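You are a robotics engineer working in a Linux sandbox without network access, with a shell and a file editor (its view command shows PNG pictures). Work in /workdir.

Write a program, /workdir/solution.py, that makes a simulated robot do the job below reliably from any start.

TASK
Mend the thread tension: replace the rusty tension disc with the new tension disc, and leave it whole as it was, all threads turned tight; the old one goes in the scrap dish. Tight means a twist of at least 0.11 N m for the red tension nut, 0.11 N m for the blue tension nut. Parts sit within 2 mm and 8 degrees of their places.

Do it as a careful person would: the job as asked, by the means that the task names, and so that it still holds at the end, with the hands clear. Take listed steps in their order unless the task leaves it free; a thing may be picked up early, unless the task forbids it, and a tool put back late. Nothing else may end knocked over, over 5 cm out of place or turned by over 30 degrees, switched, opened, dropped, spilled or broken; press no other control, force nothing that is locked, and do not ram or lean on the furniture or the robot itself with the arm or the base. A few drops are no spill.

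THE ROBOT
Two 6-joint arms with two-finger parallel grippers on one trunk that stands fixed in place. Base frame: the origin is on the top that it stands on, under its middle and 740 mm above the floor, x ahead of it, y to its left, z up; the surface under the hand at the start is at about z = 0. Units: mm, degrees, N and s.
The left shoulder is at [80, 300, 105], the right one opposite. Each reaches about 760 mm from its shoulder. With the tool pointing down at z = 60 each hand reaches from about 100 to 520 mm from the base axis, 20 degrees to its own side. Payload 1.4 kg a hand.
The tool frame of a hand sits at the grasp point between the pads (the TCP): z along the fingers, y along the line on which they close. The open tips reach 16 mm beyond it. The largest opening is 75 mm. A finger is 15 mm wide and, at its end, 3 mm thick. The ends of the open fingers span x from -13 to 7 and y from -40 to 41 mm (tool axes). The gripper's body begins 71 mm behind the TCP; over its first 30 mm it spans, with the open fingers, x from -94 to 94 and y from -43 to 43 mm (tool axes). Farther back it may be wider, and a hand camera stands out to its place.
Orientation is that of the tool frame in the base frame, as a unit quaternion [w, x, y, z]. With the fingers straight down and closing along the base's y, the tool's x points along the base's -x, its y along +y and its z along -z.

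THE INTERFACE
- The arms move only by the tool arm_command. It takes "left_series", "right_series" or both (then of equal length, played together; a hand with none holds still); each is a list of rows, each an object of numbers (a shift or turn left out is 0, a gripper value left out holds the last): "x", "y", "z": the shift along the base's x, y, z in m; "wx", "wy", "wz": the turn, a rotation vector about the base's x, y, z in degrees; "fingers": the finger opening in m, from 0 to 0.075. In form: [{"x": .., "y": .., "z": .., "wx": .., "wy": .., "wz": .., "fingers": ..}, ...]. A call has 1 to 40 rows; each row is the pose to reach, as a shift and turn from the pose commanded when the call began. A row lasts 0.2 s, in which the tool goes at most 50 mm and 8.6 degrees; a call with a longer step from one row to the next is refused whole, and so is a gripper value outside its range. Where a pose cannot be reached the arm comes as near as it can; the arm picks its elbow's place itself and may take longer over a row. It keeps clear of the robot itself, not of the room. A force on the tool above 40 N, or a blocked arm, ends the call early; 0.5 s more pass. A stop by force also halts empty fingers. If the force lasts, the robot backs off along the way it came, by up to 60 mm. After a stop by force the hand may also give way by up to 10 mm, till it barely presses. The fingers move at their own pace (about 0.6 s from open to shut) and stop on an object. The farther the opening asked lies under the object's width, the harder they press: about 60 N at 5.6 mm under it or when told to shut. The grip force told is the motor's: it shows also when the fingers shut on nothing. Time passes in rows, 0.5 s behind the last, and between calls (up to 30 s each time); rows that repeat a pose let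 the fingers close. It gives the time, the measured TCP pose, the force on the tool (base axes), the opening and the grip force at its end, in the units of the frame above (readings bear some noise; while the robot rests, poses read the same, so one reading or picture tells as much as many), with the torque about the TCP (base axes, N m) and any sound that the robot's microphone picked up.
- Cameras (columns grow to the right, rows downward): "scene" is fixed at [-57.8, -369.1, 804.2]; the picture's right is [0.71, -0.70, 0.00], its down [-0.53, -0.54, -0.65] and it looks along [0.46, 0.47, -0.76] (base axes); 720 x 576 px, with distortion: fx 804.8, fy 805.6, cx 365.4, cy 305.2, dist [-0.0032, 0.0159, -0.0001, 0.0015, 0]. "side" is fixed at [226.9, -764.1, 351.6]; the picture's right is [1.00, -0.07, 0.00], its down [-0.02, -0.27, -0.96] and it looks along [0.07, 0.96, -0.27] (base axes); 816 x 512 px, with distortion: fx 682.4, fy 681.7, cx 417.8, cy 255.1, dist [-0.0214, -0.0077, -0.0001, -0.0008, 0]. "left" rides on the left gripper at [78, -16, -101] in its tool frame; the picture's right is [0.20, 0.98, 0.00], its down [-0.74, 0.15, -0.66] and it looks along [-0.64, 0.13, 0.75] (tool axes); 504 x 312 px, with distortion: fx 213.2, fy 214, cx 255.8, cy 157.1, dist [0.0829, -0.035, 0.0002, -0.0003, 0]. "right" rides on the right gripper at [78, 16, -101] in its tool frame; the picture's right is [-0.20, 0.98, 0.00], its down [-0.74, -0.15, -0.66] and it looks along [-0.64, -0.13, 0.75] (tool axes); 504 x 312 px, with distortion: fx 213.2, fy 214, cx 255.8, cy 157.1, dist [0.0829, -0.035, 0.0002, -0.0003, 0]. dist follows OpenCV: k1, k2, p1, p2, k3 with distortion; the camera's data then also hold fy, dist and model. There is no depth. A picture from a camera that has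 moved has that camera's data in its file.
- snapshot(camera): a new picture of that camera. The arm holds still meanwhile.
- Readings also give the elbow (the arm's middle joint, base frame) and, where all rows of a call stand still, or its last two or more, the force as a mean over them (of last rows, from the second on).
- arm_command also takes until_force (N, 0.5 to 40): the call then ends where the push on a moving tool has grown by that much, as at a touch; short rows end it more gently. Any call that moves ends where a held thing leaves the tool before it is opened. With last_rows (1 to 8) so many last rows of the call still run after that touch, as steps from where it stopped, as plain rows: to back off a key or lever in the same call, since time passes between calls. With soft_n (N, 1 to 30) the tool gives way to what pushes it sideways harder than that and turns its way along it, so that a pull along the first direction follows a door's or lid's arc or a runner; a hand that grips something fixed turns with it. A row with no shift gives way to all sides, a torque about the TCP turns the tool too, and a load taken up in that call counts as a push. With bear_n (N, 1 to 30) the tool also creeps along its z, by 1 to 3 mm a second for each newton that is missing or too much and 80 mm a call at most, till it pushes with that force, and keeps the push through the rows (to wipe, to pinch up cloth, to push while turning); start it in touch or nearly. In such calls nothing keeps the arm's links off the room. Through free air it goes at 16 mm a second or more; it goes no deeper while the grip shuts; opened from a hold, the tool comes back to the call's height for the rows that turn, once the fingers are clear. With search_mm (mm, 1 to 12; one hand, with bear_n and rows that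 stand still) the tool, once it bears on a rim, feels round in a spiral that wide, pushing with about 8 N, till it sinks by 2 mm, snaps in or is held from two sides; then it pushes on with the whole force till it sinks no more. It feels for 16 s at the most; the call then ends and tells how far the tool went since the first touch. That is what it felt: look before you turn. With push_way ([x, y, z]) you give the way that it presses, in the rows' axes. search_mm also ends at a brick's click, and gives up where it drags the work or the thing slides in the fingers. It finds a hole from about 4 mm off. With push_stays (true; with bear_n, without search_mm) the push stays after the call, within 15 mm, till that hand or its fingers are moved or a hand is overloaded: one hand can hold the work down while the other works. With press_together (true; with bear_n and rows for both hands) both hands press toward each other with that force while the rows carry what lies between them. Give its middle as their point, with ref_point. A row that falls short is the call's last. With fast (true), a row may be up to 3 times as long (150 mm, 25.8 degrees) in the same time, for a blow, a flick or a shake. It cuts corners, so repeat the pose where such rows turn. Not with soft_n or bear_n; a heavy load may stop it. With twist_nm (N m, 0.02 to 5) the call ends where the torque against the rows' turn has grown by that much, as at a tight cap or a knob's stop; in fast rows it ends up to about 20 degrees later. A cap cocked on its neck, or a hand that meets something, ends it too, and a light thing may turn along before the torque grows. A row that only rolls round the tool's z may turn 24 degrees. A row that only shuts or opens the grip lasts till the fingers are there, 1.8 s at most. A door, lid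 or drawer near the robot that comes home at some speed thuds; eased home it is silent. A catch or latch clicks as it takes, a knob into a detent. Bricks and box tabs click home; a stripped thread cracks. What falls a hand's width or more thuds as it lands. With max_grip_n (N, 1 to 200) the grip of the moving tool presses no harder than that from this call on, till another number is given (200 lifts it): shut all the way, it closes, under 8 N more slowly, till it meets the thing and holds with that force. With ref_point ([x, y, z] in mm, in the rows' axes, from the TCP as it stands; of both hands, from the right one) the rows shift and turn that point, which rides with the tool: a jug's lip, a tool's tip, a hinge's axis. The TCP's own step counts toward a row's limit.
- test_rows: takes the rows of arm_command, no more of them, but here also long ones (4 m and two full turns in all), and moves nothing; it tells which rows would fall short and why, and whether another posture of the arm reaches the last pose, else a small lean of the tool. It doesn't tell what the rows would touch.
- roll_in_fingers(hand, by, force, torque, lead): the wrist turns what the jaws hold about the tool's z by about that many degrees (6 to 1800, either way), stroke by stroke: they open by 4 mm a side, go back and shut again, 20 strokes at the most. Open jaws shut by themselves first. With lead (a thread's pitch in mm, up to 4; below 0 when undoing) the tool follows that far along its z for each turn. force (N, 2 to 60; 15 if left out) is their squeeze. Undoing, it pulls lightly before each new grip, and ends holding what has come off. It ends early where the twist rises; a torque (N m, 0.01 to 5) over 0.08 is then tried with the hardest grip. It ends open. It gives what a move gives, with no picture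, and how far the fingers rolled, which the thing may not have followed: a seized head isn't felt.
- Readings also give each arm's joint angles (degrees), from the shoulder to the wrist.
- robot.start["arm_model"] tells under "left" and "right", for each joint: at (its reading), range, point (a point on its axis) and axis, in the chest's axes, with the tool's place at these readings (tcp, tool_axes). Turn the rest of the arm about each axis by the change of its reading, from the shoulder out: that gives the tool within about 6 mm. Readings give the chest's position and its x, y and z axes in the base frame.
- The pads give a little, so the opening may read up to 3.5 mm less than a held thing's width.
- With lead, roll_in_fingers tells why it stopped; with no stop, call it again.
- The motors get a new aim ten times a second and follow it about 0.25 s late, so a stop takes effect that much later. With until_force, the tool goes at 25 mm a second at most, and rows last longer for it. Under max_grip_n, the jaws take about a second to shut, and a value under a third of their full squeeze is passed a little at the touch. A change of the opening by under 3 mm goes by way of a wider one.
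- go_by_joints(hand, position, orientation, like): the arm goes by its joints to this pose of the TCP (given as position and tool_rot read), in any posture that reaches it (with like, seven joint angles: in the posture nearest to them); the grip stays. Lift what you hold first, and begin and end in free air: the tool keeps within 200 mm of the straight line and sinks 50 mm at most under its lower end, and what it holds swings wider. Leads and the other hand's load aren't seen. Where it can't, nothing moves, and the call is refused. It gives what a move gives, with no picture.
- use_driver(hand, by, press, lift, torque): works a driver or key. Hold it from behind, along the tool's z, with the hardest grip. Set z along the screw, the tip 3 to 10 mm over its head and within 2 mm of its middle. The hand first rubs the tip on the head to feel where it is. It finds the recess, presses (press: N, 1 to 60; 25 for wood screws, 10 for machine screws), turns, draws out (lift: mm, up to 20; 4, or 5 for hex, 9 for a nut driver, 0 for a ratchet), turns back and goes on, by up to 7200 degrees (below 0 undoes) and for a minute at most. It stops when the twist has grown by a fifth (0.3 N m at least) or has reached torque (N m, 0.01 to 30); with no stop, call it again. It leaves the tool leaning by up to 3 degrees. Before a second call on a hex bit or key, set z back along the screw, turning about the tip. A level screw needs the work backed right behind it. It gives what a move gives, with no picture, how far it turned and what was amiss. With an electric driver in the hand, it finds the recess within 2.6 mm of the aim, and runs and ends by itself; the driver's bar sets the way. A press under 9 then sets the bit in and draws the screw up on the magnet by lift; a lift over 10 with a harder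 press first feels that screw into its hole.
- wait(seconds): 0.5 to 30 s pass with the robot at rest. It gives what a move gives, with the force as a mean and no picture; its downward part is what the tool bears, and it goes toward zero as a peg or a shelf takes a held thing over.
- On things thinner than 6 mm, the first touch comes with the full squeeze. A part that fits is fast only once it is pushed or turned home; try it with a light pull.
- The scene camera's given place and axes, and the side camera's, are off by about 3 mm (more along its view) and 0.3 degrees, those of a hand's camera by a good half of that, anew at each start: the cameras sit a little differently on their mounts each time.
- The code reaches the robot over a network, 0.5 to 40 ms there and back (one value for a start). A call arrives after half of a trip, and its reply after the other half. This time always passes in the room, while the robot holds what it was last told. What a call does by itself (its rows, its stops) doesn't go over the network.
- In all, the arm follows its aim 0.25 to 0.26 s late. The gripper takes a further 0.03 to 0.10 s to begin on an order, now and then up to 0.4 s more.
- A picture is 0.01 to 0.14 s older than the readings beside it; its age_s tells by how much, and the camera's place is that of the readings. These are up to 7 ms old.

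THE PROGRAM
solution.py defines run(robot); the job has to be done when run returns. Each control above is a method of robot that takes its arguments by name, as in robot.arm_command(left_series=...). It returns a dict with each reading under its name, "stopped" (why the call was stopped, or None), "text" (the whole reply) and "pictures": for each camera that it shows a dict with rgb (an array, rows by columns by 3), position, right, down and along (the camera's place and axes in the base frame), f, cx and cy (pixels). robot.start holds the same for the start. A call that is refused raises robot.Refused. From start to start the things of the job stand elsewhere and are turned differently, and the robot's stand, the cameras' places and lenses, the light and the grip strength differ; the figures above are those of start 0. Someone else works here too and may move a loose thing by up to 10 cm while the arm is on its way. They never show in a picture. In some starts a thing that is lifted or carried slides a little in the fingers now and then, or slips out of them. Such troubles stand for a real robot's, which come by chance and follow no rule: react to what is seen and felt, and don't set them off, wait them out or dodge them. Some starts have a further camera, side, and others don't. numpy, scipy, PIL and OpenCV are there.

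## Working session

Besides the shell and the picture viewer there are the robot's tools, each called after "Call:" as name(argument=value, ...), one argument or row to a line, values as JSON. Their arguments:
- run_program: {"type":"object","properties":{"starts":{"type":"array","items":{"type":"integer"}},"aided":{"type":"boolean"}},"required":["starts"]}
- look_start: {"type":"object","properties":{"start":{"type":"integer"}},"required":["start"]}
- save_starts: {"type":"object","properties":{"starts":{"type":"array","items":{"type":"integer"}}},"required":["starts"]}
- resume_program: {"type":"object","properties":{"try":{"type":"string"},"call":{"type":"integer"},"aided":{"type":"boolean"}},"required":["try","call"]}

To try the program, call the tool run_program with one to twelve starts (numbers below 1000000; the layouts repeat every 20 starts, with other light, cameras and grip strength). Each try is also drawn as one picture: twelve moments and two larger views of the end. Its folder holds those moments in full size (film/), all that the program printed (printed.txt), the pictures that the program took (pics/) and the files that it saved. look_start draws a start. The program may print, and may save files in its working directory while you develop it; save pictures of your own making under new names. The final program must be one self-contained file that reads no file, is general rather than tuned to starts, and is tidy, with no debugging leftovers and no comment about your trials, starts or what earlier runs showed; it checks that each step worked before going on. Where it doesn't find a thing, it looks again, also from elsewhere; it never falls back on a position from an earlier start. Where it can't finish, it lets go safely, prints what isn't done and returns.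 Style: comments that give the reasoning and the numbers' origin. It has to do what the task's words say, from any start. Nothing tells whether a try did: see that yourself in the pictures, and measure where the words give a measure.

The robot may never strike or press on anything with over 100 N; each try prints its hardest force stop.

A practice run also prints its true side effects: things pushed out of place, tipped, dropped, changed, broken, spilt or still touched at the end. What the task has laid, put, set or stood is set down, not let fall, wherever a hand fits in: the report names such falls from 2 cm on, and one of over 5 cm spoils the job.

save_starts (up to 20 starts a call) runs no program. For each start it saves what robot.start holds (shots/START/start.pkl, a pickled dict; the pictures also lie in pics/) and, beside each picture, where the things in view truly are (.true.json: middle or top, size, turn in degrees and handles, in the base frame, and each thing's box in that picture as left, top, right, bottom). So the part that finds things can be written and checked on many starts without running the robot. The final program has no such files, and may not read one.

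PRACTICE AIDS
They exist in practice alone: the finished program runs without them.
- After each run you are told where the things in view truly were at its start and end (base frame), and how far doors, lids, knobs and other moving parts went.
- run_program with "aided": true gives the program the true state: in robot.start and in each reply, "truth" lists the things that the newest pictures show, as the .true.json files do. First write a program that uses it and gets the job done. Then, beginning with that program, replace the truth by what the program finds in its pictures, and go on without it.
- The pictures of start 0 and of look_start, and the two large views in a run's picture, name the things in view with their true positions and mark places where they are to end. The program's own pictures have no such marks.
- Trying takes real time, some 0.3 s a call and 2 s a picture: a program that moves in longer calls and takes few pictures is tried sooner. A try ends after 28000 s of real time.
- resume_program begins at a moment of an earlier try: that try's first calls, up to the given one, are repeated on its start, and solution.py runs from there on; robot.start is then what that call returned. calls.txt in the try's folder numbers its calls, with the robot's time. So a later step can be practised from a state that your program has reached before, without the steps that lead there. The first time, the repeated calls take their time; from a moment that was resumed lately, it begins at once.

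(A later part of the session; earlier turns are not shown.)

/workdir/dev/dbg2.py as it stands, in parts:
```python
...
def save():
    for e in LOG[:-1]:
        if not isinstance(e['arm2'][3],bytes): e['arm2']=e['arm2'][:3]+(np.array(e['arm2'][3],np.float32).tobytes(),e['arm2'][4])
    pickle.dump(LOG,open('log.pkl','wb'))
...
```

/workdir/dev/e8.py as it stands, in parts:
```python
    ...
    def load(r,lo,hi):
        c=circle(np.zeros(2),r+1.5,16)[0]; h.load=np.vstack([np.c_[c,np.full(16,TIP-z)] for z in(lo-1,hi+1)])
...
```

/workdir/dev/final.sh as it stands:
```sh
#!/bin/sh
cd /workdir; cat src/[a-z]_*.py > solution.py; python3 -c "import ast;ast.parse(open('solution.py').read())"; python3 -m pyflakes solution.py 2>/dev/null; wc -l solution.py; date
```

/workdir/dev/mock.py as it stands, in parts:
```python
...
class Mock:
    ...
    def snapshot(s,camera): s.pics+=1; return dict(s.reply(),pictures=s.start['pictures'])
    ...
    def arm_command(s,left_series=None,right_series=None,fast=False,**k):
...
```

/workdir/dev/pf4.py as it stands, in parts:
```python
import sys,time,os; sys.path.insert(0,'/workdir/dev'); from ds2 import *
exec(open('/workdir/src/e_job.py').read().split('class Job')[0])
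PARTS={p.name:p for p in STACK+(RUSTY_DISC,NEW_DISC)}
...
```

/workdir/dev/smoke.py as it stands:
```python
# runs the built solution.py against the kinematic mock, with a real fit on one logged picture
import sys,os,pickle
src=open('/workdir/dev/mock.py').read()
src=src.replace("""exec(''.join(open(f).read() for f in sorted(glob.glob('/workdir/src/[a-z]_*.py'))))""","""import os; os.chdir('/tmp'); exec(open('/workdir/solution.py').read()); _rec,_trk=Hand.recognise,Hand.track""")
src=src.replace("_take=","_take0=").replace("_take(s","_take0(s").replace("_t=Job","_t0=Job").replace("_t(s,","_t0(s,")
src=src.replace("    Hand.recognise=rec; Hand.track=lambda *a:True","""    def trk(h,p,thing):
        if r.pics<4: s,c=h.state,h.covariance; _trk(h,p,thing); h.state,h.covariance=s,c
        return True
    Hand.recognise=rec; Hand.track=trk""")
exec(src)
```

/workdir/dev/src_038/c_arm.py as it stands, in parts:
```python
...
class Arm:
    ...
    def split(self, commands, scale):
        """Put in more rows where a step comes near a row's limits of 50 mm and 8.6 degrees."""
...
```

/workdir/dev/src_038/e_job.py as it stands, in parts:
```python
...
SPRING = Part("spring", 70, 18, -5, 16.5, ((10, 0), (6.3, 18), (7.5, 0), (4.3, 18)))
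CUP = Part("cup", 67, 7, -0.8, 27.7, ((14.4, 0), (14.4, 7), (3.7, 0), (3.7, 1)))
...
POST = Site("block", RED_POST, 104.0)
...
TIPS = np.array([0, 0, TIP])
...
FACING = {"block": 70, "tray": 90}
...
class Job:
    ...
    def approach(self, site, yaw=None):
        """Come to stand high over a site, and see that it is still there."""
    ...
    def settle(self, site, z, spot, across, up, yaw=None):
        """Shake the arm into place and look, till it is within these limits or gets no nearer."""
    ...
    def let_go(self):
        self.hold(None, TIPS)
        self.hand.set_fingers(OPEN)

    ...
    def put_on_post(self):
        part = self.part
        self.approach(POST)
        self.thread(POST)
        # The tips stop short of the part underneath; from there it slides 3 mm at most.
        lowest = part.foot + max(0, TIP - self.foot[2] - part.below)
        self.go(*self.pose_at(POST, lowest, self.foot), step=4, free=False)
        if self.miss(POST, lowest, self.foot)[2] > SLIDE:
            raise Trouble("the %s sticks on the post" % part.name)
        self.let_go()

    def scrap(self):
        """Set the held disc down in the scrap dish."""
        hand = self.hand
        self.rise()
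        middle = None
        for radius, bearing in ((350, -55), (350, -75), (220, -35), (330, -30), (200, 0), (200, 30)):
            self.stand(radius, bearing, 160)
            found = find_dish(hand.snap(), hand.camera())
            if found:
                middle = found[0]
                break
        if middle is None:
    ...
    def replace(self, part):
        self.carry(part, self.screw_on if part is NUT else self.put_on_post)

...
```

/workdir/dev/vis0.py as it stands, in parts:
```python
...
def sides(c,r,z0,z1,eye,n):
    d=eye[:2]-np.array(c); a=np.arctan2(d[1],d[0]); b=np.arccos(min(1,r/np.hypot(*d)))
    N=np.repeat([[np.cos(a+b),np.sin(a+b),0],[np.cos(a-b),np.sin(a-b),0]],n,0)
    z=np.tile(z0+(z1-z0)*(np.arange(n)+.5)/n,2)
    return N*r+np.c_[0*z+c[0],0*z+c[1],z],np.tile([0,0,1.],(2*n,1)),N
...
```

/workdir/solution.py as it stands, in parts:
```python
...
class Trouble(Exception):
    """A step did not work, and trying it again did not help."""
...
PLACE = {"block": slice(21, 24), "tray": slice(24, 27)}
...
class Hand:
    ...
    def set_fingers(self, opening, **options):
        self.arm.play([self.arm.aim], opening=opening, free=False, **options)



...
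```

```bash
cd /workdir && python3 - <<'E'
import json,glob,numpy as np
D=[];S=[]
for s in range(20):
    seen={}
    for f in glob.glob(f'/workdir/shots/{s}/**/*.true.json',recursive=True):
        T=json.load(open(f)); T=T if isinstance(T,list) else T.get('things',T)
        for t in T: seen[(t['name'],tuple(t['centre']))]=t
    T=list(seen.values())
    for sp in [t for t in T if t['name'].startswith('cone')]:
        o=[t['centre'][:2] for t in T if t is not sp and t['centre'][2]>50 and 'block' not in t['name'] and np.hypot(*np.subtract(t['centre'],sp['centre'])[:2])<5]
        if o:
            d=np.subtract(sp['centre'][:2],np.mean(o,0)); a=np.radians(sp['yaw'])
            D.append([d[0]*np.cos(a)+d[1]*np.sin(a),-d[0]*np.sin(a)+d[1]*np.cos(a)]); S.append(sp['size'])
print(len(D),np.mean(D,0),np.std(D,0),np.unique(S,axis=0))
E
python3 - <<'E'
from PIL import Image, ImageDraw
import glob
fs=sorted(glob.glob('/workdir/runs/038_start219/pics/*_left.png'))
sel=fs[-11:-5]+fs[-3:]
print([f[-12:-9] for f in sel])
W=Image.new('RGB',(1500,1000))
f2=sorted(glob.glob('/workdir/runs/040_start219/pics/*_left.png')); print(len(f2))
for i,f in enumerate([fs[-7],fs[-6],fs[-5],fs[-4],fs[-2],fs[-1]]):
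    box=(200,50,325,175) if i<4 else (320,60,470,210)
    im=Image.open(f).convert('RGB').crop(box).resize((500,500),Image.LANCZOS); ImageDraw.Draw(im).text((3,3),f[-12:-9],fill=(255,255,0)); W.paste(im,((i%3)*500,(i//3)*500))
W.save('/workdir/dev/z219.png')
E
```

```text
40 [-0.00818023  0.00159007] [0.0510855  0.00993001] [[21. 20. 18.]]
['467', '469', '475', '477', '484', '486', '552', '554', '556']
22
```

View /workdir/dev/z219.png

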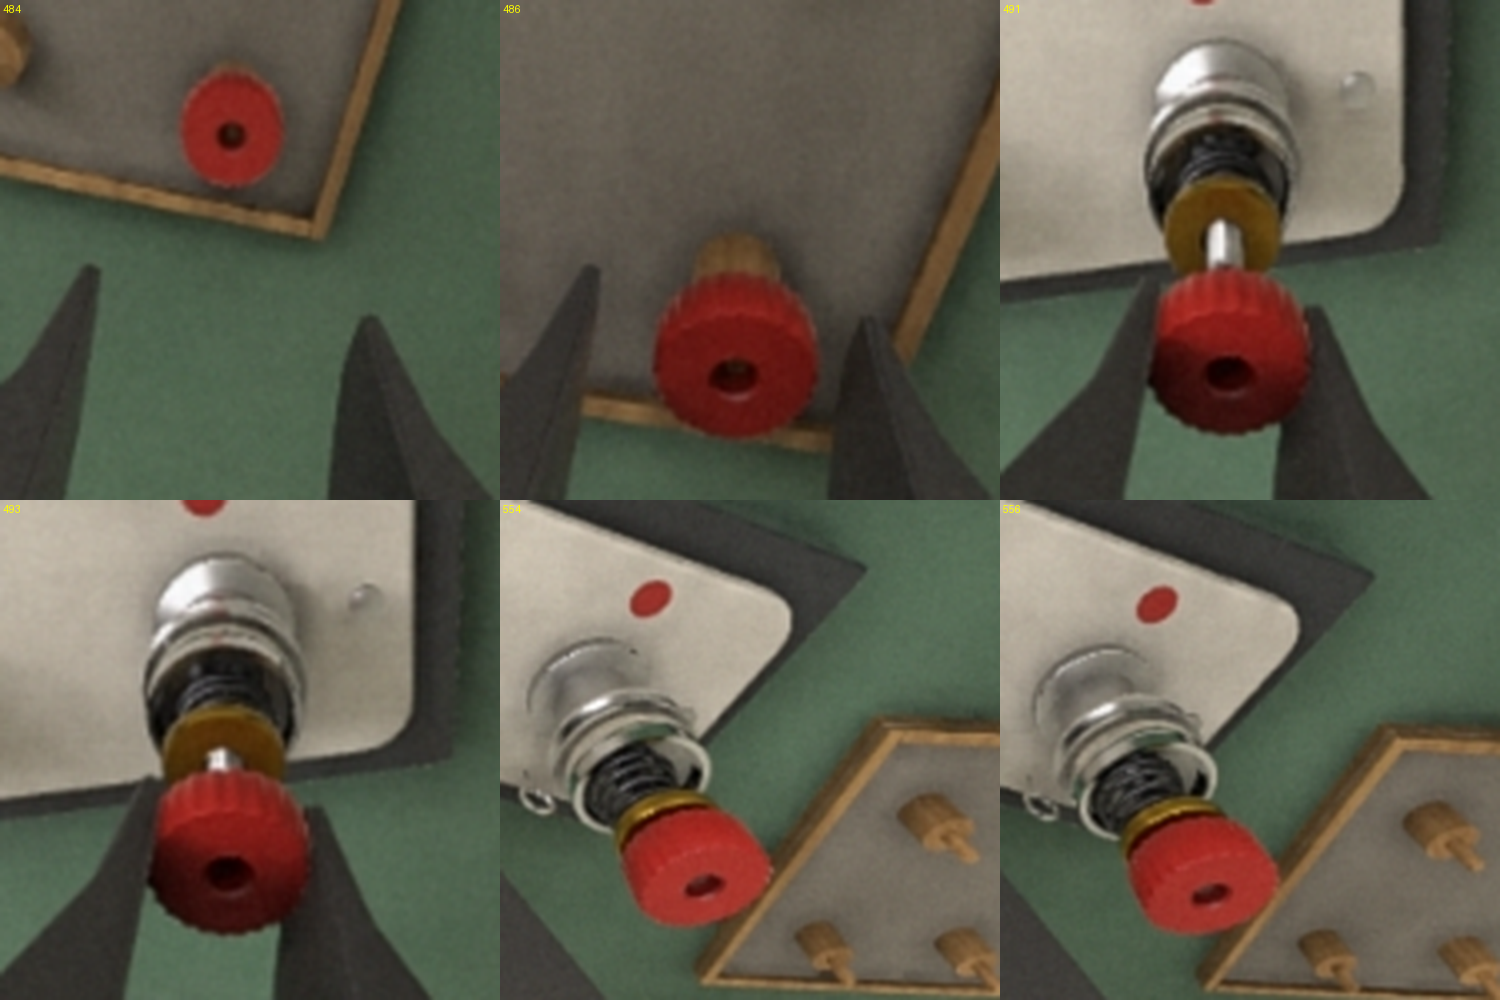

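```bash
cd /workdir && cat > dev/play.py <<'E'
import numpy as np
def run(robot):
    def spring():
        T=robot.snapshot(camera="left").get("truth") or []
        T+=robot.snapshot(camera="scene").get("truth") or []
        s=[t for t in T if t["name"].startswith("cone") and t["centre"][1]>100]
        b=[t for t in T if t["name"].startswith("tension block")]
        return (s[0]["centre"],s[0]["tilt"],b[0]["centre"][:2])
    last=np.zeros(2); p0=np.array(robot.start["left_position"])
    robot.arm_command(left_series=[{"z":0.002}]*2)
    for a in np.radians([180,0,90,270,135,315,225,45]):
        p=0.014*np.array([np.cos(a),np.sin(a)]); d=p-last; last=p
        r=robot.arm_command(left_series=[{"x":float(d[0]*k),"y":float(d[1]*k)} for k in (0.2,0.4,0.6,0.8,1,1)])
        print(int(round(np.degrees(a))),*spring(),np.round(np.array(r["left_position"])-p0,1),np.round(r["left_wrist_force"][:2]))
E
cp dev/play.py solution.py
```

```text
(no output)
```

Call:
resume_program(
  try="038_start219",
  call=415,
  aided=true,
)

```text
start 219: the program ran to its end; ended at 698 s after 25 calls; force stops 0; side effects: tension red spring is still touched; picture: runs/041_start219/film.png
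truly, at the start (base frame, mm): tension block middle [139.0, 92.0, 52.0], turned -104.0 degrees; felt pad middle [150.0, 136.0, 54.0], turned -104.0 degrees; tension disc middle [202.0, 289.0, 22.0], turned -88.0 degrees; tension disc middle [150.0, 136.0, 61.0], turned -104.0 degrees; felt pad middle [150.0, 136.0, 65.0], turned -104.0 degrees; spring cup middle [150.0, 136.0, 70.0], turned -104.0 degrees; cone spring middle [150.0, 136.0, 79.0], turned -104.0 degrees; stop washer middle [150.0, 136.0, 90.0], turned -104.0 degrees; felt pad middle [128.0, 48.0, 54.0], turned -104.0 degrees; tension disc middle [128.0, 48.0, 58.0], turned -104.0 degrees; tension disc middle [128.0, 48.0, 61.0], turned -104.0 degrees; felt pad middle [128.0, 48.0, 65.0], turned -104.0 degrees; spring cup middle [128.0, 48.0, 71.0], turned -104.0 degrees; cone spring middle [128.0, 48.0, 79.0], turned -104.0 degrees; stop washer middle [128.0, 48.0, 90.0], turned -104.0 degrees; red tension nut middle [150.0, 136.0, 100.0], turned -104.0 degrees
truly, at the end (base frame, mm): tension block middle [139.0, 92.0, 52.0], turned -104.0 degrees; tension disc middle [150.0, 135.0, 58.0], turned -157.0 degrees; tension disc middle [150.0, 135.0, 61.0], turned -115.0 degrees; felt pad middle [150.0, 135.0, 65.0], turned -115.0 degrees; spring cup middle [150.0, 135.0, 71.0], turned -115.0 degrees; cone spring middle [152.0, 136.0, 80.0], turned -74.0 degrees; stop washer middle [270.0, 410.0, 22.0], turned -68.0 degrees; felt pad middle [128.0, 48.0, 54.0], turned -104.0 degrees; tension disc middle [128.0, 48.0, 58.0], turned -104.0 degrees; tension disc middle [128.0, 48.0, 61.0], turned -104.0 degrees; felt pad middle [128.0, 48.0, 65.0], turned -104.0 degrees; spring cup middle [128.0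, 48.0, 71.0], turned -104.0 degrees; cone spring middle [128.0, 48.0, 79.0], turned -104.0 degrees; stop washer middle [128.0, 48.0, 90.0], turned -104.0 degrees; red tension nut middle [267.0, 469.0, 28.0], turned -74.0 degrees; blue tension nut middle [128.0, 48.0, 99.0], turned -104.0 degrees
180 [147.0, 135.0, 79.0] 2 [139.0, 92.0] [-6.5 -0.7 -0.9] [ 4. -1.]
0 [152.0, 136.0, 79.0] 3 [139.0, 92.0] [ 1.7  1.9 -1.7] [-4.  0.]
90 [151.0, 137.0, 79.0] 4 [139.0, 92.0] [-0.3  3.9 -0.9] [ 0. -3.]
270 [150.0, 133.0, 79.0] 1 [139.0, 92.0] [-2.3 -3.  -2. ] [-1.  4.]
135 [148.0, 137.0, 79.0] 3 [139.0, 92.0] [-4.8  3.  -0.9] [ 2. -2.]
315 [152.0, 135.0, 79.0] 2 [139.0, 92.0] [ 1.  -0.1 -1.8] [-4.  2.]
225 [149.0, 133.0, 79.0] 2 [139.0, 92.0] [-4.7 -3.  -0.7] [3. 0.]
45 [152.0, 136.0, 80.0] 3 [139.0, 92.0] [ 1.3  3.1 -1. ] [-4. -3.]
```

```bash
cd /workdir && cp dev/solution_038.py solution.py
```

```text
(no output)
```

```bash
cd /workdir && python3 - <<'E'
def sub(p,a,b):
    s=open(p).read(); assert s.count(a)==1,(p,a); open(p,'w').write(s.replace(a,b))
sub('src/e_job.py','''            raise Trouble("the %s sticks on the post" % part.name)
        self.let_go()
''','''            raise Trouble("the %s sticks on the post" % part.name)
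        self.let_go()
        if part is SPRING:
            self.centre_spring()

    def centre_spring(self):
        """Its bore leaves it over 2 mm of play, so pinch it into the middle from two sides."""
        for roll in (-90, 0):
            yaw = self.hand.state[PLACE["block"]][2] + FACING["block"] + roll
            self.approach(POST, yaw)
            self.settle(POST, CUP.foot + CUP.height + 3, TIPS, 0.55, 1, yaw)
            self.hand.set_fingers(0, max_grip_n=10)
            self.let_go()
''')
E
dev/final.sh; for n in 3 19 15; do timeout 180 python3 dev/smoke.py $n | tail -2; done; cp solution.py dev/solution_042.py; rm -rf dev/src_042; cp -r src dev/src_042
```

```text
1567 solution.py
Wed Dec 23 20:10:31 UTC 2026
Done.
3 sim 541 calls 257 pics 79 cpu 9
Done.
19 sim 542 calls 256 pics 78 cpu 8
Done.
15 sim 523 calls 255 pics 77 cpu 10
```

Call:
run_program(
  starts=[231,233,235,238,239,240,241,242,243,244,249,250],
)

```text
start 231: the program ran to its end; ended at 792 s after 508 calls; force stops 0; side effects: none; picture: runs/042_start231/film.png
truly, at the start (base frame, mm): tension block middle [342.0, 28.0, 52.0], turned -88.0 degrees; felt pad middle [340.0, 72.0, 54.0], turned -88.0 degrees; tension disc middle [281.0, 200.0, 22.0], turned -88.0 degrees; tension disc middle [340.0, 72.0, 61.0], turned -88.0 degrees; felt pad middle [340.0, 72.0, 65.0], turned -88.0 degrees; spring cup middle [340.0, 72.0, 70.0], turned -88.0 degrees; cone spring middle [340.0, 72.0, 79.0], turned -88.0 degrees; stop washer middle [340.0, 72.0, 90.0], turned -88.0 degrees; felt pad middle [344.0, -17.0, 54.0], turned -88.0 degrees; tension disc middle [344.0, -17.0, 58.0], turned -88.0 degrees; tension disc middle [344.0, -17.0, 61.0], turned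 -88.0 degrees; felt pad middle [344.0, -17.0, 65.0], turned -88.0 degrees; spring cup middle [344.0, -17.0, 71.0], turned -88.0 degrees; cone spring middle [344.0, -17.0, 79.0], turned -88.0 degrees; stop washer middle [344.0, -17.0, 90.0], turned -88.0 degrees; red tension nut middle [340.0, 72.0, 100.0], turned -88.0 degrees
truly, at the end (base frame, mm): tension block middle [342.0, 28.0, 52.0], turned -88.0 degrees; felt pad middle [341.0, 72.0, 54.0], turned -89.0 degrees; tension disc middle [341.0, 73.0, 58.0], turned -109.0 degrees; tension disc middle [340.0, 73.0, 61.0], turned -90.0 degrees; felt pad middle [340.0, 73.0, 65.0], turned -90.0 degrees; spring cup middle [340.0, 73.0, 71.0], turned -90.0 degrees; cone spring middle [341.0, 73.0, 79.0], turned -90.0 degrees; stop washer middle [341.0, 72.0, 90.0], turned -89.0 degrees; felt pad middle [344.0, -17.0, 54.0], turned -88.0 degrees; tension disc middle [344.0, -17.0, 58.0], turned -88.0 degrees; tension disc middle [344.0, -17.0, 61.0], turned -88.0 degrees; felt pad middle [344.0, -17.0, 65.0], turned -88.0 degrees; spring cup middle [344.0, -17.0, 71.0], turned -88.0 degrees; cone spring middle [344.0, -17.0, 79.0], turned -88.0 degrees; stop washer middle [344.0, -17.0, 90.0], turned -88.0 degrees; red tension nut middle [341.0, 72.0, 99.0], turned -131.0 degrees
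Done.

start 233: the program ran to its end; ended at 676 s after 437 calls; force stops 0; side effects: none; picture: runs/042_start233/film.png
truly, at the start (base frame, mm): tension block middle [262.0, 38.0, 52.0], turned -74.0 degrees; felt pad middle [249.0, 82.0, 54.0], turned -74.0 degrees; tension disc middle [231.0, 201.0, 22.0], turned -85.0 degrees; tension disc middle [249.0, 82.0, 61.0], turned -74.0 degrees; felt pad middle [249.0, 82.0, 65.0], turned -74.0 degrees; spring cup middle [249.0, 82.0, 70.0], turned -74.0 degrees; cone spring middle [249.0, 82.0, 79.0], turned -74.0 degrees; stop washer middle [249.0, 82.0, 90.0], turned -74.0 degrees; felt pad middle [274.0, -5.0, 54.0], turned -74.0 degrees; tension disc middle [274.0, -5.0, 58.0], turned -74.0 degrees; tension disc middle [274.0, -5.0, 61.0], turned -74.0 degrees; felt pad middle [274.0, -5.0, 65.0], turned -74.0 degrees; spring cup middle [274.0, -5.0, 71.0], turned -74.0 degrees; cone spring middle [274.0, -5.0, 79.0], turned -74.0 degrees; stop washer middle [274.0, -5.0, 90.0], turned -74.0 degrees; red tension nut middle [249.0, 82.0, 100.0], turned -74.0 degrees
truly, at the end (base frame, mm): tension block middle [262.0, 38.0, 52.0], turned -74.0 degrees; felt pad middle [249.0, 82.0, 54.0], turned -74.0 degrees; tension disc middle [249.0, 82.0, 58.0], turned -94.0 degrees; tension disc middle [250.0, 82.0, 61.0], turned -76.0 degrees; felt pad middle [250.0, 82.0, 65.0], turned -77.0 degrees; spring cup middle [250.0, 82.0, 71.0], turned -77.0 degrees; cone spring middle [249.0, 82.0, 79.0], turned -77.0 degrees; stop washer middle [249.0, 82.0, 90.0], turned -75.0 degrees; felt pad middle [274.0, -5.0, 54.0], turned -74.0 degrees; tension disc middle [274.0, -5.0, 58.0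], turned -74.0 degrees; tension disc middle [274.0, -5.0, 61.0], turned -74.0 degrees; felt pad middle [274.0, -5.0, 65.0], turned -74.0 degrees; spring cup middle [274.0, -5.0, 71.0], turned -74.0 degrees; cone spring middle [274.0, -5.0, 79.0], turned -74.0 degrees; stop washer middle [274.0, -5.0, 90.0], turned -74.0 degrees; red tension nut middle [249.0, 82.0, 99.0], turned -101.0 degrees
Done.

start 235: the program ran to its end; ended at 712 s after 471 calls; force stops 0; side effects: none; picture: runs/042_start235/film.png
truly, at the start (base frame, mm): tension block middle [345.0, 120.0, 52.0], turned -61.0 degrees; felt pad middle [324.0, 159.0, 54.0], turned -61.0 degrees; tension disc middle [281.0, 310.0, 22.0], turned -86.0 degrees; tension disc middle [324.0, 159.0, 61.0], turned -61.0 degrees; felt pad middle [324.0, 159.0, 65.0], turned -61.0 degrees; spring cup middle [324.0, 159.0, 70.0], turned -61.0 degrees; cone spring middle [324.0, 159.0, 79.0], turned -61.0 degrees; stop washer middle [324.0, 159.0, 90.0], turned -61.0 degrees; felt pad middle [367.0, 80.0, 54.0], turned -61.0 degrees; tension disc middle [367.0, 80.0, 58.0], turned -61.0 degrees; tension disc middle [367.0, 80.0, 61.0], turned -61.0 degrees; felt pad middle [367.0, 80.0, 65.0], turned -61.0 degrees; spring cup middle [367.0, 80.0, 71.0], turned -61.0 degrees; cone spring middle [367.0, 80.0, 79.0], turned -61.0 degrees; stop washer middle [367.0, 80.0, 90.0], turned -61.0 degrees; red tension nut middle [324.0, 159.0, 100.0], turned -61.0 degrees
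truly, at the end (base frame, mm): tension block middle [345.0, 120.0, 52.0], turned -61.0 degrees; felt pad middle [323.0, 159.0, 54.0], turned -63.0 degrees; tension disc middle [323.0, 159.0, 58.0], turned -81.0 degrees; tension disc middle [324.0, 159.0, 61.0], turned -63.0 degrees; felt pad middle [324.0, 159.0, 65.0], turned -63.0 degrees; spring cup middle [324.0, 159.0, 71.0], turned -63.0 degrees; cone spring middle [324.0, 159.0, 79.0], turned -64.0 degrees; stop washer middle [324.0, 159.0, 90.0], turned -63.0 degrees; felt pad middle [367.0, 80.0, 54.0], turned -61.0 degrees; tension disc middle [367.0, 80.0, 58.0], turned -61.0 degrees; tension disc middle [367.0, 80.0, 61.0], turned -61.0 degrees; felt pad middle [367.0, 80.0, 65.0], turned -61.0 degrees; spring cup middle [367.0, 80.0, 71.0], turned -61.0 degrees; cone spring middle [367.0, 80.0, 79.0], turned -61.0 degrees; stop washer middle [367.0, 80.0, 90.0], turned -61.0 degrees; red tension nut middle [324.0, 159.0, 99.0], turned -93.0 degrees
Done.

start 238: the program ran to its end; ended at 690 s after 441 calls; force stops 0; side effects: none; picture: runs/042_start238/film.png
truly, at the start (base frame, mm): tension block middle [150.0, 63.0, 52.0], turned -90.0 degrees; felt pad middle [150.0, 108.0, 54.0], turned -90.0 degrees; tension disc middle [178.0, 248.0, 22.0], turned -85.0 degrees; tension disc middle [150.0, 108.0, 61.0], turned -90.0 degrees; felt pad middle [150.0, 108.0, 65.0], turned -90.0 degrees; spring cup middle [150.0, 108.0, 70.0], turned -90.0 degrees; cone spring middle [150.0, 108.0, 79.0], turned -90.0 degrees; stop washer middle [150.0, 108.0, 90.0], turned -90.0 degrees; felt pad middle [150.0, 18.0, 54.0], turned -90.0 degrees; tension disc middle [150.0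, 18.0, 58.0], turned -90.0 degrees; tension disc middle [150.0, 18.0, 61.0], turned -90.0 degrees; felt pad middle [150.0, 18.0, 65.0], turned -90.0 degrees; spring cup middle [150.0, 18.0, 71.0], turned -90.0 degrees; cone spring middle [150.0, 18.0, 79.0], turned -90.0 degrees; stop washer middle [150.0, 18.0, 90.0], turned -90.0 degrees; red tension nut middle [150.0, 108.0, 100.0], turned -90.0 degrees
truly, at the end (base frame, mm): tension block middle [150.0, 63.0, 52.0], turned -90.0 degrees; felt pad middle [150.0, 108.0, 54.0], turned -90.0 degrees; tension disc middle [150.0, 108.0, 58.0], turned -123.0 degrees; tension disc middle [150.0, 108.0, 61.0], turned -91.0 degrees; felt pad middle [150.0, 108.0, 65.0], turned -98.0 degrees; spring cup middle [150.0, 108.0, 71.0], turned -91.0 degrees; cone spring middle [150.0, 108.0, 79.0], turned -91.0 degrees; stop washer middle [150.0, 108.0, 90.0], turned -92.0 degrees; felt pad middle [150.0, 18.0, 54.0], turned -90.0 degrees; tension disc middle [150.0, 18.0, 58.0], turned -90.0 degrees; tension disc middle [150.0, 18.0, 61.0], turned -90.0 degrees; felt pad middle [150.0, 18.0, 65.0], turned -90.0 degrees; spring cup middle [150.0, 18.0, 71.0], turned -90.0 degrees; cone spring middle [150.0, 18.0, 79.0], turned -90.0 degrees; stop washer middle [150.0, 18.0, 90.0], turned -90.0 degrees; red tension nut middle [150.0, 108.0, 99.0], turned -118.0 degrees
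Done.

start 239: the program ran to its end; ended at 716 s after 447 calls; force stops 0; side effects: none; picture: runs/042_start239/film.png
truly, at the start (base frame, mm): tension block middle [139.0, 92.0, 52.0], turned -104.0 degrees; felt pad middle [150.0, 136.0, 54.0], turned -104.0 degrees; tension disc middle [202.0, 289.0, 22.0], turned -88.0 degrees; tension disc middle [150.0, 136.0, 61.0], turned -104.0 degrees; felt pad middle [150.0, 136.0, 65.0], turned -104.0 degrees; spring cup middle [150.0, 136.0, 70.0], turned -104.0 degrees; cone spring middle [150.0, 136.0, 79.0], turned -104.0 degrees; stop washer middle [150.0, 136.0, 90.0], turned -104.0 degrees; felt pad middle [128.0, 48.0, 54.0], turned -104.0 degrees; tension disc middle [128.0, 48.0, 58.0], turned -104.0 degrees; tension disc middle [128.0, 48.0, 61.0], turned -104.0 degrees; felt pad middle [128.0, 48.0, 65.0], turned -104.0 degrees; spring cup middle [128.0, 48.0, 71.0], turned -104.0 degrees; cone spring middle [128.0, 48.0, 79.0], turned -104.0 degrees; stop washer middle [128.0, 48.0, 90.0], turned -104.0 degrees; red tension nut middle [150.0, 136.0, 100.0], turned -104.0 degrees
truly, at the end (base frame, mm): tension block middle [139.0, 92.0, 52.0], turned -104.0 degrees; felt pad middle [150.0, 136.0, 54.0], turned -105.0 degrees; tension disc middle [150.0, 136.0, 58.0], turned -154.0 degrees; tension disc middle [150.0, 136.0, 61.0], turned -106.0 degrees; felt pad middle [150.0, 135.0, 65.0], turned -106.0 degrees; spring cup middle [150.0, 135.0, 71.0], turned -105.0 degrees; cone spring middle [151.0, 134.0, 79.0], turned -106.0 degrees; stop washer middle [150.0, 135.0, 90.0], turned -106.0 degrees; felt pad middle [128.0, 48.0, 54.0], turned -104.0 degrees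; tension disc middle [128.0, 48.0, 58.0], turned -104.0 degrees; tension disc middle [128.0, 48.0, 61.0], turned -104.0 degrees; felt pad middle [128.0, 48.0, 65.0], turned -104.0 degrees; spring cup middle [128.0, 48.0, 71.0], turned -104.0 degrees; cone spring middle [128.0, 48.0, 79.0], turned -104.0 degrees; stop washer middle [128.0, 48.0, 90.0], turned -104.0 degrees; red tension nut middle [150.0, 136.0, 99.0], turned -144.0 degrees
Done.

start 240: the program ran to its end; ended at 839 s after 561 calls; force stops 0; side effects: none; picture: runs/042_start240/film.png
truly, at the start (base frame, mm): tension block middle [340.0, 38.0, 52.0], turned -90.0 degrees; felt pad middle [341.0, 83.0, 54.0], turned -90.0 degrees; tension disc middle [287.0, 213.0, 22.0], turned -90.0 degrees; tension disc middle [341.0, 83.0, 61.0], turned -90.0 degrees; felt pad middle [341.0, 83.0, 65.0], turned -90.0 degrees; spring cup middle [341.0, 83.0, 70.0], turned -90.0 degrees; cone spring middle [341.0, 83.0, 79.0], turned -90.0 degrees; stop washer middle [341.0, 83.0, 90.0], turned -90.0 degrees; felt pad middle [340.0, -7.0, 54.0], turned -90.0 degrees; tension disc middle [340.0, -7.0, 58.0], turned -90.0 degrees; tension disc middle [340.0, -7.0, 61.0], turned -90.0 degrees; felt pad middle [340.0, -7.0, 65.0], turned -90.0 degrees; spring cup middle [340.0, -7.0, 71.0], turned -90.0 degrees; cone spring middle [340.0, -7.0, 79.0], turned -90.0 degrees; stop washer middle [340.0, -7.0, 90.0], turned -90.0 degrees; red tension nut middle [341.0, 83.0, 100.0], turned -90.0 degrees
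truly, at the end (base frame, mm): tension block middle [340.0, 38.0, 52.0], turned -90.0 degrees; felt pad middle [341.0, 84.0, 54.0], turned -91.0 degrees; tension disc middle [341.0, 83.0, 58.0], turned -110.0 degrees; tension disc middle [341.0, 84.0, 61.0], turned -93.0 degrees; felt pad middle [341.0, 84.0, 65.0], turned -93.0 degrees; spring cup middle [341.0, 83.0, 71.0], turned -100.0 degrees; cone spring middle [341.0, 83.0, 79.0], turned -92.0 degrees; stop washer middle [341.0, 83.0, 90.0], turned -92.0 degrees; felt pad middle [340.0, -7.0, 54.0], turned -90.0 degrees; tension disc middle [340.0, -7.0, 58.0], turned -90.0 degrees; tension disc middle [340.0, -7.0, 61.0], turned -90.0 degrees; felt pad middle [340.0, -7.0, 65.0], turned -90.0 degrees; spring cup middle [340.0, -7.0, 71.0], turned -90.0 degrees; cone spring middle [340.0, -7.0, 79.0], turned -91.0 degrees; stop washer middle [340.0, -7.0, 90.0], turned -91.0 degrees; red tension nut middle [341.0, 83.0, 99.0], turned -137.0 degrees
Done.

start 241: the program ran to its end; ended at 720 s after 455 calls; force stops 0; side effects: none; picture: runs/042_start241/film.png
truly, at the start (base frame, mm): tension block middle [241.0, -49.0, 52.0], turned -73.0 degrees; felt pad middle [227.0, -6.0, 54.0], turned -73.0 degrees; tension disc middle [225.0, 142.0, 22.0], turned -87.0 degrees; tension disc middle [227.0, -6.0, 61.0], turned -73.0 degrees; felt pad middle [227.0, -6.0, 65.0], turned -73.0 degrees; spring cup middle [227.0, -6.0, 70.0], turned -73.0 degrees; cone spring middle [227.0, -6.0, 79.0], turned -73.0 degrees; stop washer middle [227.0, -6.0, 90.0], turned -73.0 degrees; felt pad middle [254.0, -92.0, 54.0], turned -73.0 degrees; tension disc middle [254.0, -92.0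, 58.0], turned -73.0 degrees; tension disc middle [254.0, -92.0, 61.0], turned -73.0 degrees; felt pad middle [254.0, -92.0, 65.0], turned -73.0 degrees; spring cup middle [254.0, -92.0, 71.0], turned -73.0 degrees; cone spring middle [254.0, -92.0, 79.0], turned -73.0 degrees; stop washer middle [254.0, -92.0, 90.0], turned -73.0 degrees; red tension nut middle [227.0, -6.0, 100.0], turned -73.0 degrees
truly, at the end (base frame, mm): tension block middle [241.0, -49.0, 52.0], turned -73.0 degrees; felt pad middle [227.0, -6.0, 54.0], turned -73.0 degrees; tension disc middle [228.0, -6.0, 58.0], turned -93.0 degrees; tension disc middle [227.0, -6.0, 61.0], turned -73.0 degrees; felt pad middle [227.0, -6.0, 65.0], turned -73.0 degrees; spring cup middle [227.0, -5.0, 71.0], turned -73.0 degrees; cone spring middle [228.0, -6.0, 79.0], turned -75.0 degrees; stop washer middle [228.0, -6.0, 90.0], turned -75.0 degrees; felt pad middle [254.0, -92.0, 54.0], turned -72.0 degrees; tension disc middle [254.0, -92.0, 58.0], turned -73.0 degrees; tension disc middle [254.0, -92.0, 61.0], turned -73.0 degrees; felt pad middle [254.0, -92.0, 65.0], turned -73.0 degrees; spring cup middle [254.0, -92.0, 71.0], turned -73.0 degrees; cone spring middle [254.0, -92.0, 79.0], turned -73.0 degrees; stop washer middle [254.0, -92.0, 90.0], turned -73.0 degrees; red tension nut middle [227.0, -6.0, 99.0], turned -77.0 degrees
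Done.

start 242: the program ran to its end; ended at 834 s after 522 calls; force stops 0; side effects: none; picture: runs/042_start242/film.png
truly, at the start (base frame, mm): tension block middle [297.0, 101.0, 52.0], turned -87.0 degrees; felt pad middle [294.0, 146.0, 54.0], turned -87.0 degrees; tension disc middle [296.0, 282.0, 22.0], turned -87.0 degrees; tension disc middle [294.0, 146.0, 61.0], turned -87.0 degrees; felt pad middle [294.0, 146.0, 65.0], turned -87.0 degrees; spring cup middle [294.0, 146.0, 70.0], turned -87.0 degrees; cone spring middle [294.0, 146.0, 79.0], turned -87.0 degrees; stop washer middle [294.0, 146.0, 90.0], turned -87.0 degrees; felt pad middle [300.0, 57.0, 54.0], turned -87.0 degrees; tension disc middle [300.0, 57.0, 58.0], turned -87.0 degrees; tension disc middle [300.0, 57.0, 61.0], turned -87.0 degrees; felt pad middle [300.0, 57.0, 65.0], turned -87.0 degrees; spring cup middle [300.0, 57.0, 71.0], turned -87.0 degrees; cone spring middle [300.0, 57.0, 79.0], turned -87.0 degrees; stop washer middle [300.0, 57.0, 90.0], turned -87.0 degrees; red tension nut middle [294.0, 146.0, 100.0], turned -87.0 degrees
truly, at the end (base frame, mm): tension block middle [297.0, 102.0, 52.0], turned -87.0 degrees; felt pad middle [294.0, 146.0, 54.0], turned -87.0 degrees; tension disc middle [295.0, 147.0, 58.0], turned -107.0 degrees; tension disc middle [295.0, 147.0, 61.0], turned -88.0 degrees; felt pad middle [295.0, 147.0, 65.0], turned -88.0 degrees; spring cup middle [295.0, 147.0, 71.0], turned -89.0 degrees; cone spring middle [295.0, 147.0, 79.0], turned -151.0 degrees; stop washer middle [295.0, 146.0, 90.0], turned -88.0 degrees; felt pad middle [300.0, 57.0, 54.0], turned -87.0 degrees; tension disc middle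 [300.0, 57.0, 58.0], turned -87.0 degrees; tension disc middle [300.0, 57.0, 61.0], turned -87.0 degrees; felt pad middle [300.0, 57.0, 65.0], turned -87.0 degrees; spring cup middle [300.0, 57.0, 71.0], turned -87.0 degrees; cone spring middle [300.0, 57.0, 79.0], turned -87.0 degrees; stop washer middle [300.0, 57.0, 90.0], turned -87.0 degrees; red tension nut middle [295.0, 146.0, 99.0], turned -123.0 degrees
With the spring: the spring is not where it should be.
Done.

start 243: the program ran to its end; ended at 795 s after 503 calls; force stops 0; side effects: none; picture: runs/042_start243/film.png
truly, at the start (base frame, mm): tension block middle [125.0, 37.0, 52.0], turned -86.0 degrees; felt pad middle [121.0, 81.0, 54.0], turned -86.0 degrees; tension disc middle [164.0, 219.0, 22.0], turned -95.0 degrees; tension disc middle [121.0, 81.0, 61.0], turned -86.0 degrees; felt pad middle [121.0, 81.0, 65.0], turned -86.0 degrees; spring cup middle [121.0, 81.0, 70.0], turned -86.0 degrees; cone spring middle [121.0, 81.0, 79.0], turned -86.0 degrees; stop washer middle [121.0, 81.0, 90.0], turned -86.0 degrees; felt pad middle [128.0, -8.0, 54.0], turned -86.0 degrees; tension disc middle [128.0, -8.0, 58.0], turned -86.0 degrees; tension disc middle [128.0, -8.0, 61.0], turned -86.0 degrees; felt pad middle [128.0, -8.0, 65.0], turned -86.0 degrees; spring cup middle [128.0, -8.0, 71.0], turned -86.0 degrees; cone spring middle [128.0, -8.0, 79.0], turned -86.0 degrees; stop washer middle [128.0, -8.0, 90.0], turned -86.0 degrees; red tension nut middle [121.0, 81.0, 100.0], turned -86.0 degrees
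truly, at the end (base frame, mm): tension block middle [125.0, 37.0, 52.0], turned -86.0 degrees; felt pad middle [122.0, 82.0, 54.0], turned -89.0 degrees; tension disc middle [121.0, 82.0, 58.0], turned -110.0 degrees; tension disc middle [121.0, 82.0, 61.0], turned -91.0 degrees; felt pad middle [121.0, 82.0, 65.0], turned -98.0 degrees; spring cup middle [121.0, 82.0, 71.0], turned -87.0 degrees; cone spring middle [121.0, 81.0, 79.0], turned -88.0 degrees; stop washer middle [121.0, 82.0, 90.0], turned -88.0 degrees; felt pad middle [128.0, -8.0, 54.0], turned -86.0 degrees; tension disc middle [128.0, -8.0, 58.0], turned -86.0 degrees; tension disc middle [128.0, -8.0, 61.0], turned -86.0 degrees; felt pad middle [128.0, -8.0, 65.0], turned -86.0 degrees; spring cup middle [128.0, -8.0, 71.0], turned -86.0 degrees; cone spring middle [128.0, -8.0, 79.0], turned -86.0 degrees; stop washer middle [128.0, -8.0, 90.0], turned -86.0 degrees; red tension nut middle [121.0, 82.0, 99.0], turned -94.0 degrees
Done.

start 244: the program ran to its end; ended at 680 s after 429 calls; force stops 0; side effects: none; picture: runs/042_start244/film.png
truly, at the start (base frame, mm): tension block middle [142.0, 84.0, 52.0], turned -86.0 degrees; felt pad middle [139.0, 129.0, 54.0], turned -86.0 degrees; tension disc middle [175.0, 266.0, 22.0], turned -85.0 degrees; tension disc middle [139.0, 129.0, 61.0], turned -86.0 degrees; felt pad middle [139.0, 129.0, 65.0], turned -86.0 degrees; spring cup middle [139.0, 129.0, 70.0], turned -86.0 degrees; cone spring middle [139.0, 129.0, 79.0], turned -86.0 degrees; stop washer middle [139.0, 129.0, 90.0], turned -86.0 degrees; felt pad middle [145.0, 39.0, 54.0], turned -86.0 degrees; tension disc middle [145.0, 39.0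, 58.0], turned -86.0 degrees; tension disc middle [145.0, 39.0, 61.0], turned -86.0 degrees; felt pad middle [145.0, 39.0, 65.0], turned -86.0 degrees; spring cup middle [145.0, 39.0, 71.0], turned -86.0 degrees; cone spring middle [145.0, 39.0, 79.0], turned -86.0 degrees; stop washer middle [145.0, 39.0, 90.0], turned -86.0 degrees; red tension nut middle [139.0, 129.0, 100.0], turned -86.0 degrees
truly, at the end (base frame, mm): tension block middle [142.0, 84.0, 52.0], turned -86.0 degrees; felt pad middle [139.0, 129.0, 54.0], turned -87.0 degrees; tension disc middle [139.0, 129.0, 58.0], turned -123.0 degrees; tension disc middle [139.0, 129.0, 61.0], turned -89.0 degrees; felt pad middle [139.0, 130.0, 65.0], turned -88.0 degrees; spring cup middle [139.0, 129.0, 71.0], turned -87.0 degrees; cone spring middle [139.0, 129.0, 79.0], turned -88.0 degrees; stop washer middle [139.0, 129.0, 90.0], turned -87.0 degrees; felt pad middle [145.0, 39.0, 54.0], turned -86.0 degrees; tension disc middle [145.0, 39.0, 58.0], turned -86.0 degrees; tension disc middle [145.0, 39.0, 61.0], turned -86.0 degrees; felt pad middle [145.0, 39.0, 65.0], turned -86.0 degrees; spring cup middle [145.0, 39.0, 71.0], turned -86.0 degrees; cone spring middle [145.0, 39.0, 79.0], turned -86.0 degrees; stop washer middle [145.0, 39.0, 90.0], turned -86.0 degrees; red tension nut middle [139.0, 129.0, 99.0], turned -114.0 degrees
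Done.

start 249: the program ran to its end; ended at 721 s after 473 calls; force stops 0; side effects: none; picture: runs/042_start249/film.png
truly, at the start (base frame, mm): tension block middle [231.0, 79.0, 52.0], turned -71.0 degrees; felt pad middle [216.0, 122.0, 54.0], turned -71.0 degrees; tension disc middle [216.0, 122.0, 61.0], turned -71.0 degrees; felt pad middle [216.0, 122.0, 65.0], turned -71.0 degrees; spring cup middle [216.0, 122.0, 70.0], turned -71.0 degrees; cone spring middle [216.0, 122.0, 79.0], turned -71.0 degrees; stop washer middle [216.0, 122.0, 90.0], turned -71.0 degrees; felt pad middle [246.0, 37.0, 54.0], turned -71.0 degrees; tension disc middle [246.0, 37.0, 58.0], turned -71.0 degrees; tension disc middle [246.0, 37.0, 61.0], turned -71.0 degrees; felt pad middle [246.0, 37.0, 65.0], turned -71.0 degrees; spring cup middle [246.0, 37.0, 71.0], turned -71.0 degrees; cone spring middle [246.0, 37.0, 79.0], turned -71.0 degrees; stop washer middle [246.0, 37.0, 90.0], turned -71.0 degrees; red tension nut middle [216.0, 122.0, 100.0], turned -71.0 degrees; blue tension nut middle [246.0, 37.0, 99.0], turned -71.0 degrees
truly, at the end (base frame, mm): tension block middle [231.0, 79.0, 52.0], turned -71.0 degrees; tension disc middle [216.0, 122.0, 58.0], turned -91.0 degrees; tension disc middle [216.0, 122.0, 61.0], turned -73.0 degrees; felt pad middle [217.0, 122.0, 65.0], turned -73.0 degrees; spring cup middle [217.0, 122.0, 71.0], turned -72.0 degrees; cone spring middle [217.0, 122.0, 79.0], turned -73.0 degrees; stop washer middle [216.0, 122.0, 90.0], turned -75.0 degrees; felt pad middle [246.0, 37.0, 54.0], turned -71.0 degrees; tension disc middle [246.0, 37.0, 58.0], turned -71.0 degrees; tension disc middle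 [246.0, 37.0, 61.0], turned -71.0 degrees; felt pad middle [246.0, 37.0, 65.0], turned -71.0 degrees; spring cup middle [246.0, 37.0, 71.0], turned -71.0 degrees; cone spring middle [246.0, 37.0, 79.0], turned -71.0 degrees; stop washer middle [246.0, 37.0, 90.0], turned -72.0 degrees; red tension nut middle [216.0, 122.0, 99.0], turned -80.0 degrees; blue tension nut middle [246.0, 37.0, 99.0], turned -105.0 degrees
Done.

start 250: the program ran to its end; ended at 785 s after 516 calls; force stops 0; side effects: none; picture: runs/042_start250/film.png
truly, at the start (base frame, mm): tension block middle [170.0, 95.0, 52.0], turned -95.0 degrees; felt pad middle [174.0, 140.0, 54.0], turned -95.0 degrees; tension disc middle [225.0, 254.0, 22.0], turned -88.0 degrees; tension disc middle [174.0, 140.0, 61.0], turned -95.0 degrees; felt pad middle [174.0, 140.0, 65.0], turned -95.0 degrees; spring cup middle [174.0, 140.0, 70.0], turned -95.0 degrees; cone spring middle [174.0, 140.0, 79.0], turned -95.0 degrees; stop washer middle [174.0, 140.0, 90.0], turned -95.0 degrees; felt pad middle [166.0, 50.0, 54.0], turned -95.0 degrees; tension disc middle [166.0, 50.0, 58.0], turned -95.0 degrees; tension disc middle [166.0, 50.0, 61.0], turned -95.0 degrees; felt pad middle [166.0, 50.0, 65.0], turned -95.0 degrees; spring cup middle [166.0, 50.0, 71.0], turned -95.0 degrees; cone spring middle [166.0, 50.0, 79.0], turned -95.0 degrees; stop washer middle [166.0, 50.0, 90.0], turned -95.0 degrees; red tension nut middle [174.0, 140.0, 100.0], turned -95.0 degrees
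truly, at the end (base frame, mm): tension block middle [170.0, 95.0, 52.0], turned -95.0 degrees; felt pad middle [174.0, 140.0, 54.0], turned -96.0 degrees; tension disc middle [173.0, 140.0, 58.0], turned -139.0 degrees; tension disc middle [174.0, 140.0, 61.0], turned -98.0 degrees; felt pad middle [174.0, 140.0, 65.0], turned -97.0 degrees; spring cup middle [174.0, 140.0, 71.0], turned -97.0 degrees; cone spring middle [173.0, 139.0, 79.0], turned -97.0 degrees; stop washer middle [174.0, 140.0, 90.0], turned -97.0 degrees; felt pad middle [166.0, 50.0, 54.0], turned -95.0 degrees; tension disc middle [166.0, 50.0, 58.0], turned -95.0 degrees; tension disc middle [166.0, 50.0, 61.0], turned -95.0 degrees; felt pad middle [166.0, 50.0, 65.0], turned -95.0 degrees; spring cup middle [166.0, 50.0, 71.0], turned -95.0 degrees; cone spring middle [166.0, 50.0, 79.0], turned -95.0 degrees; stop washer middle [166.0, 50.0, 90.0], turned -95.0 degrees; red tension nut middle [174.0, 140.0, 99.0], turned -130.0 degrees
Done.
```

```bash
cd /workdir && python3 - <<'E'
from PIL import Image, ImageDraw
import glob
fs=sorted(glob.glob('/workdir/runs/042_start239/pics/*_left.png'))
L=[l.split() for l in open('runs/042_start239/calls.txt')]
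sn=[l[0] for l in L if l[3]=='snapshot'][-len(fs):]
sel=list(range(len(fs)-24,len(fs)-6))
W=Image.new('RGB',(6*300,3*300))
for i,k in enumerate(sel):
    im=Image.open(fs[k]).convert('RGB').crop((185,30,335,180)).resize((300,300),Image.LANCZOS); ImageDraw.Draw(im).text((3,3),'call '+sn[k],fill=(255,255,0)); W.paste(im,((i%6)*300,(i//6)*300))
W.save('/workdir/dev/z239.png')
E
```

```text
(no output)
```

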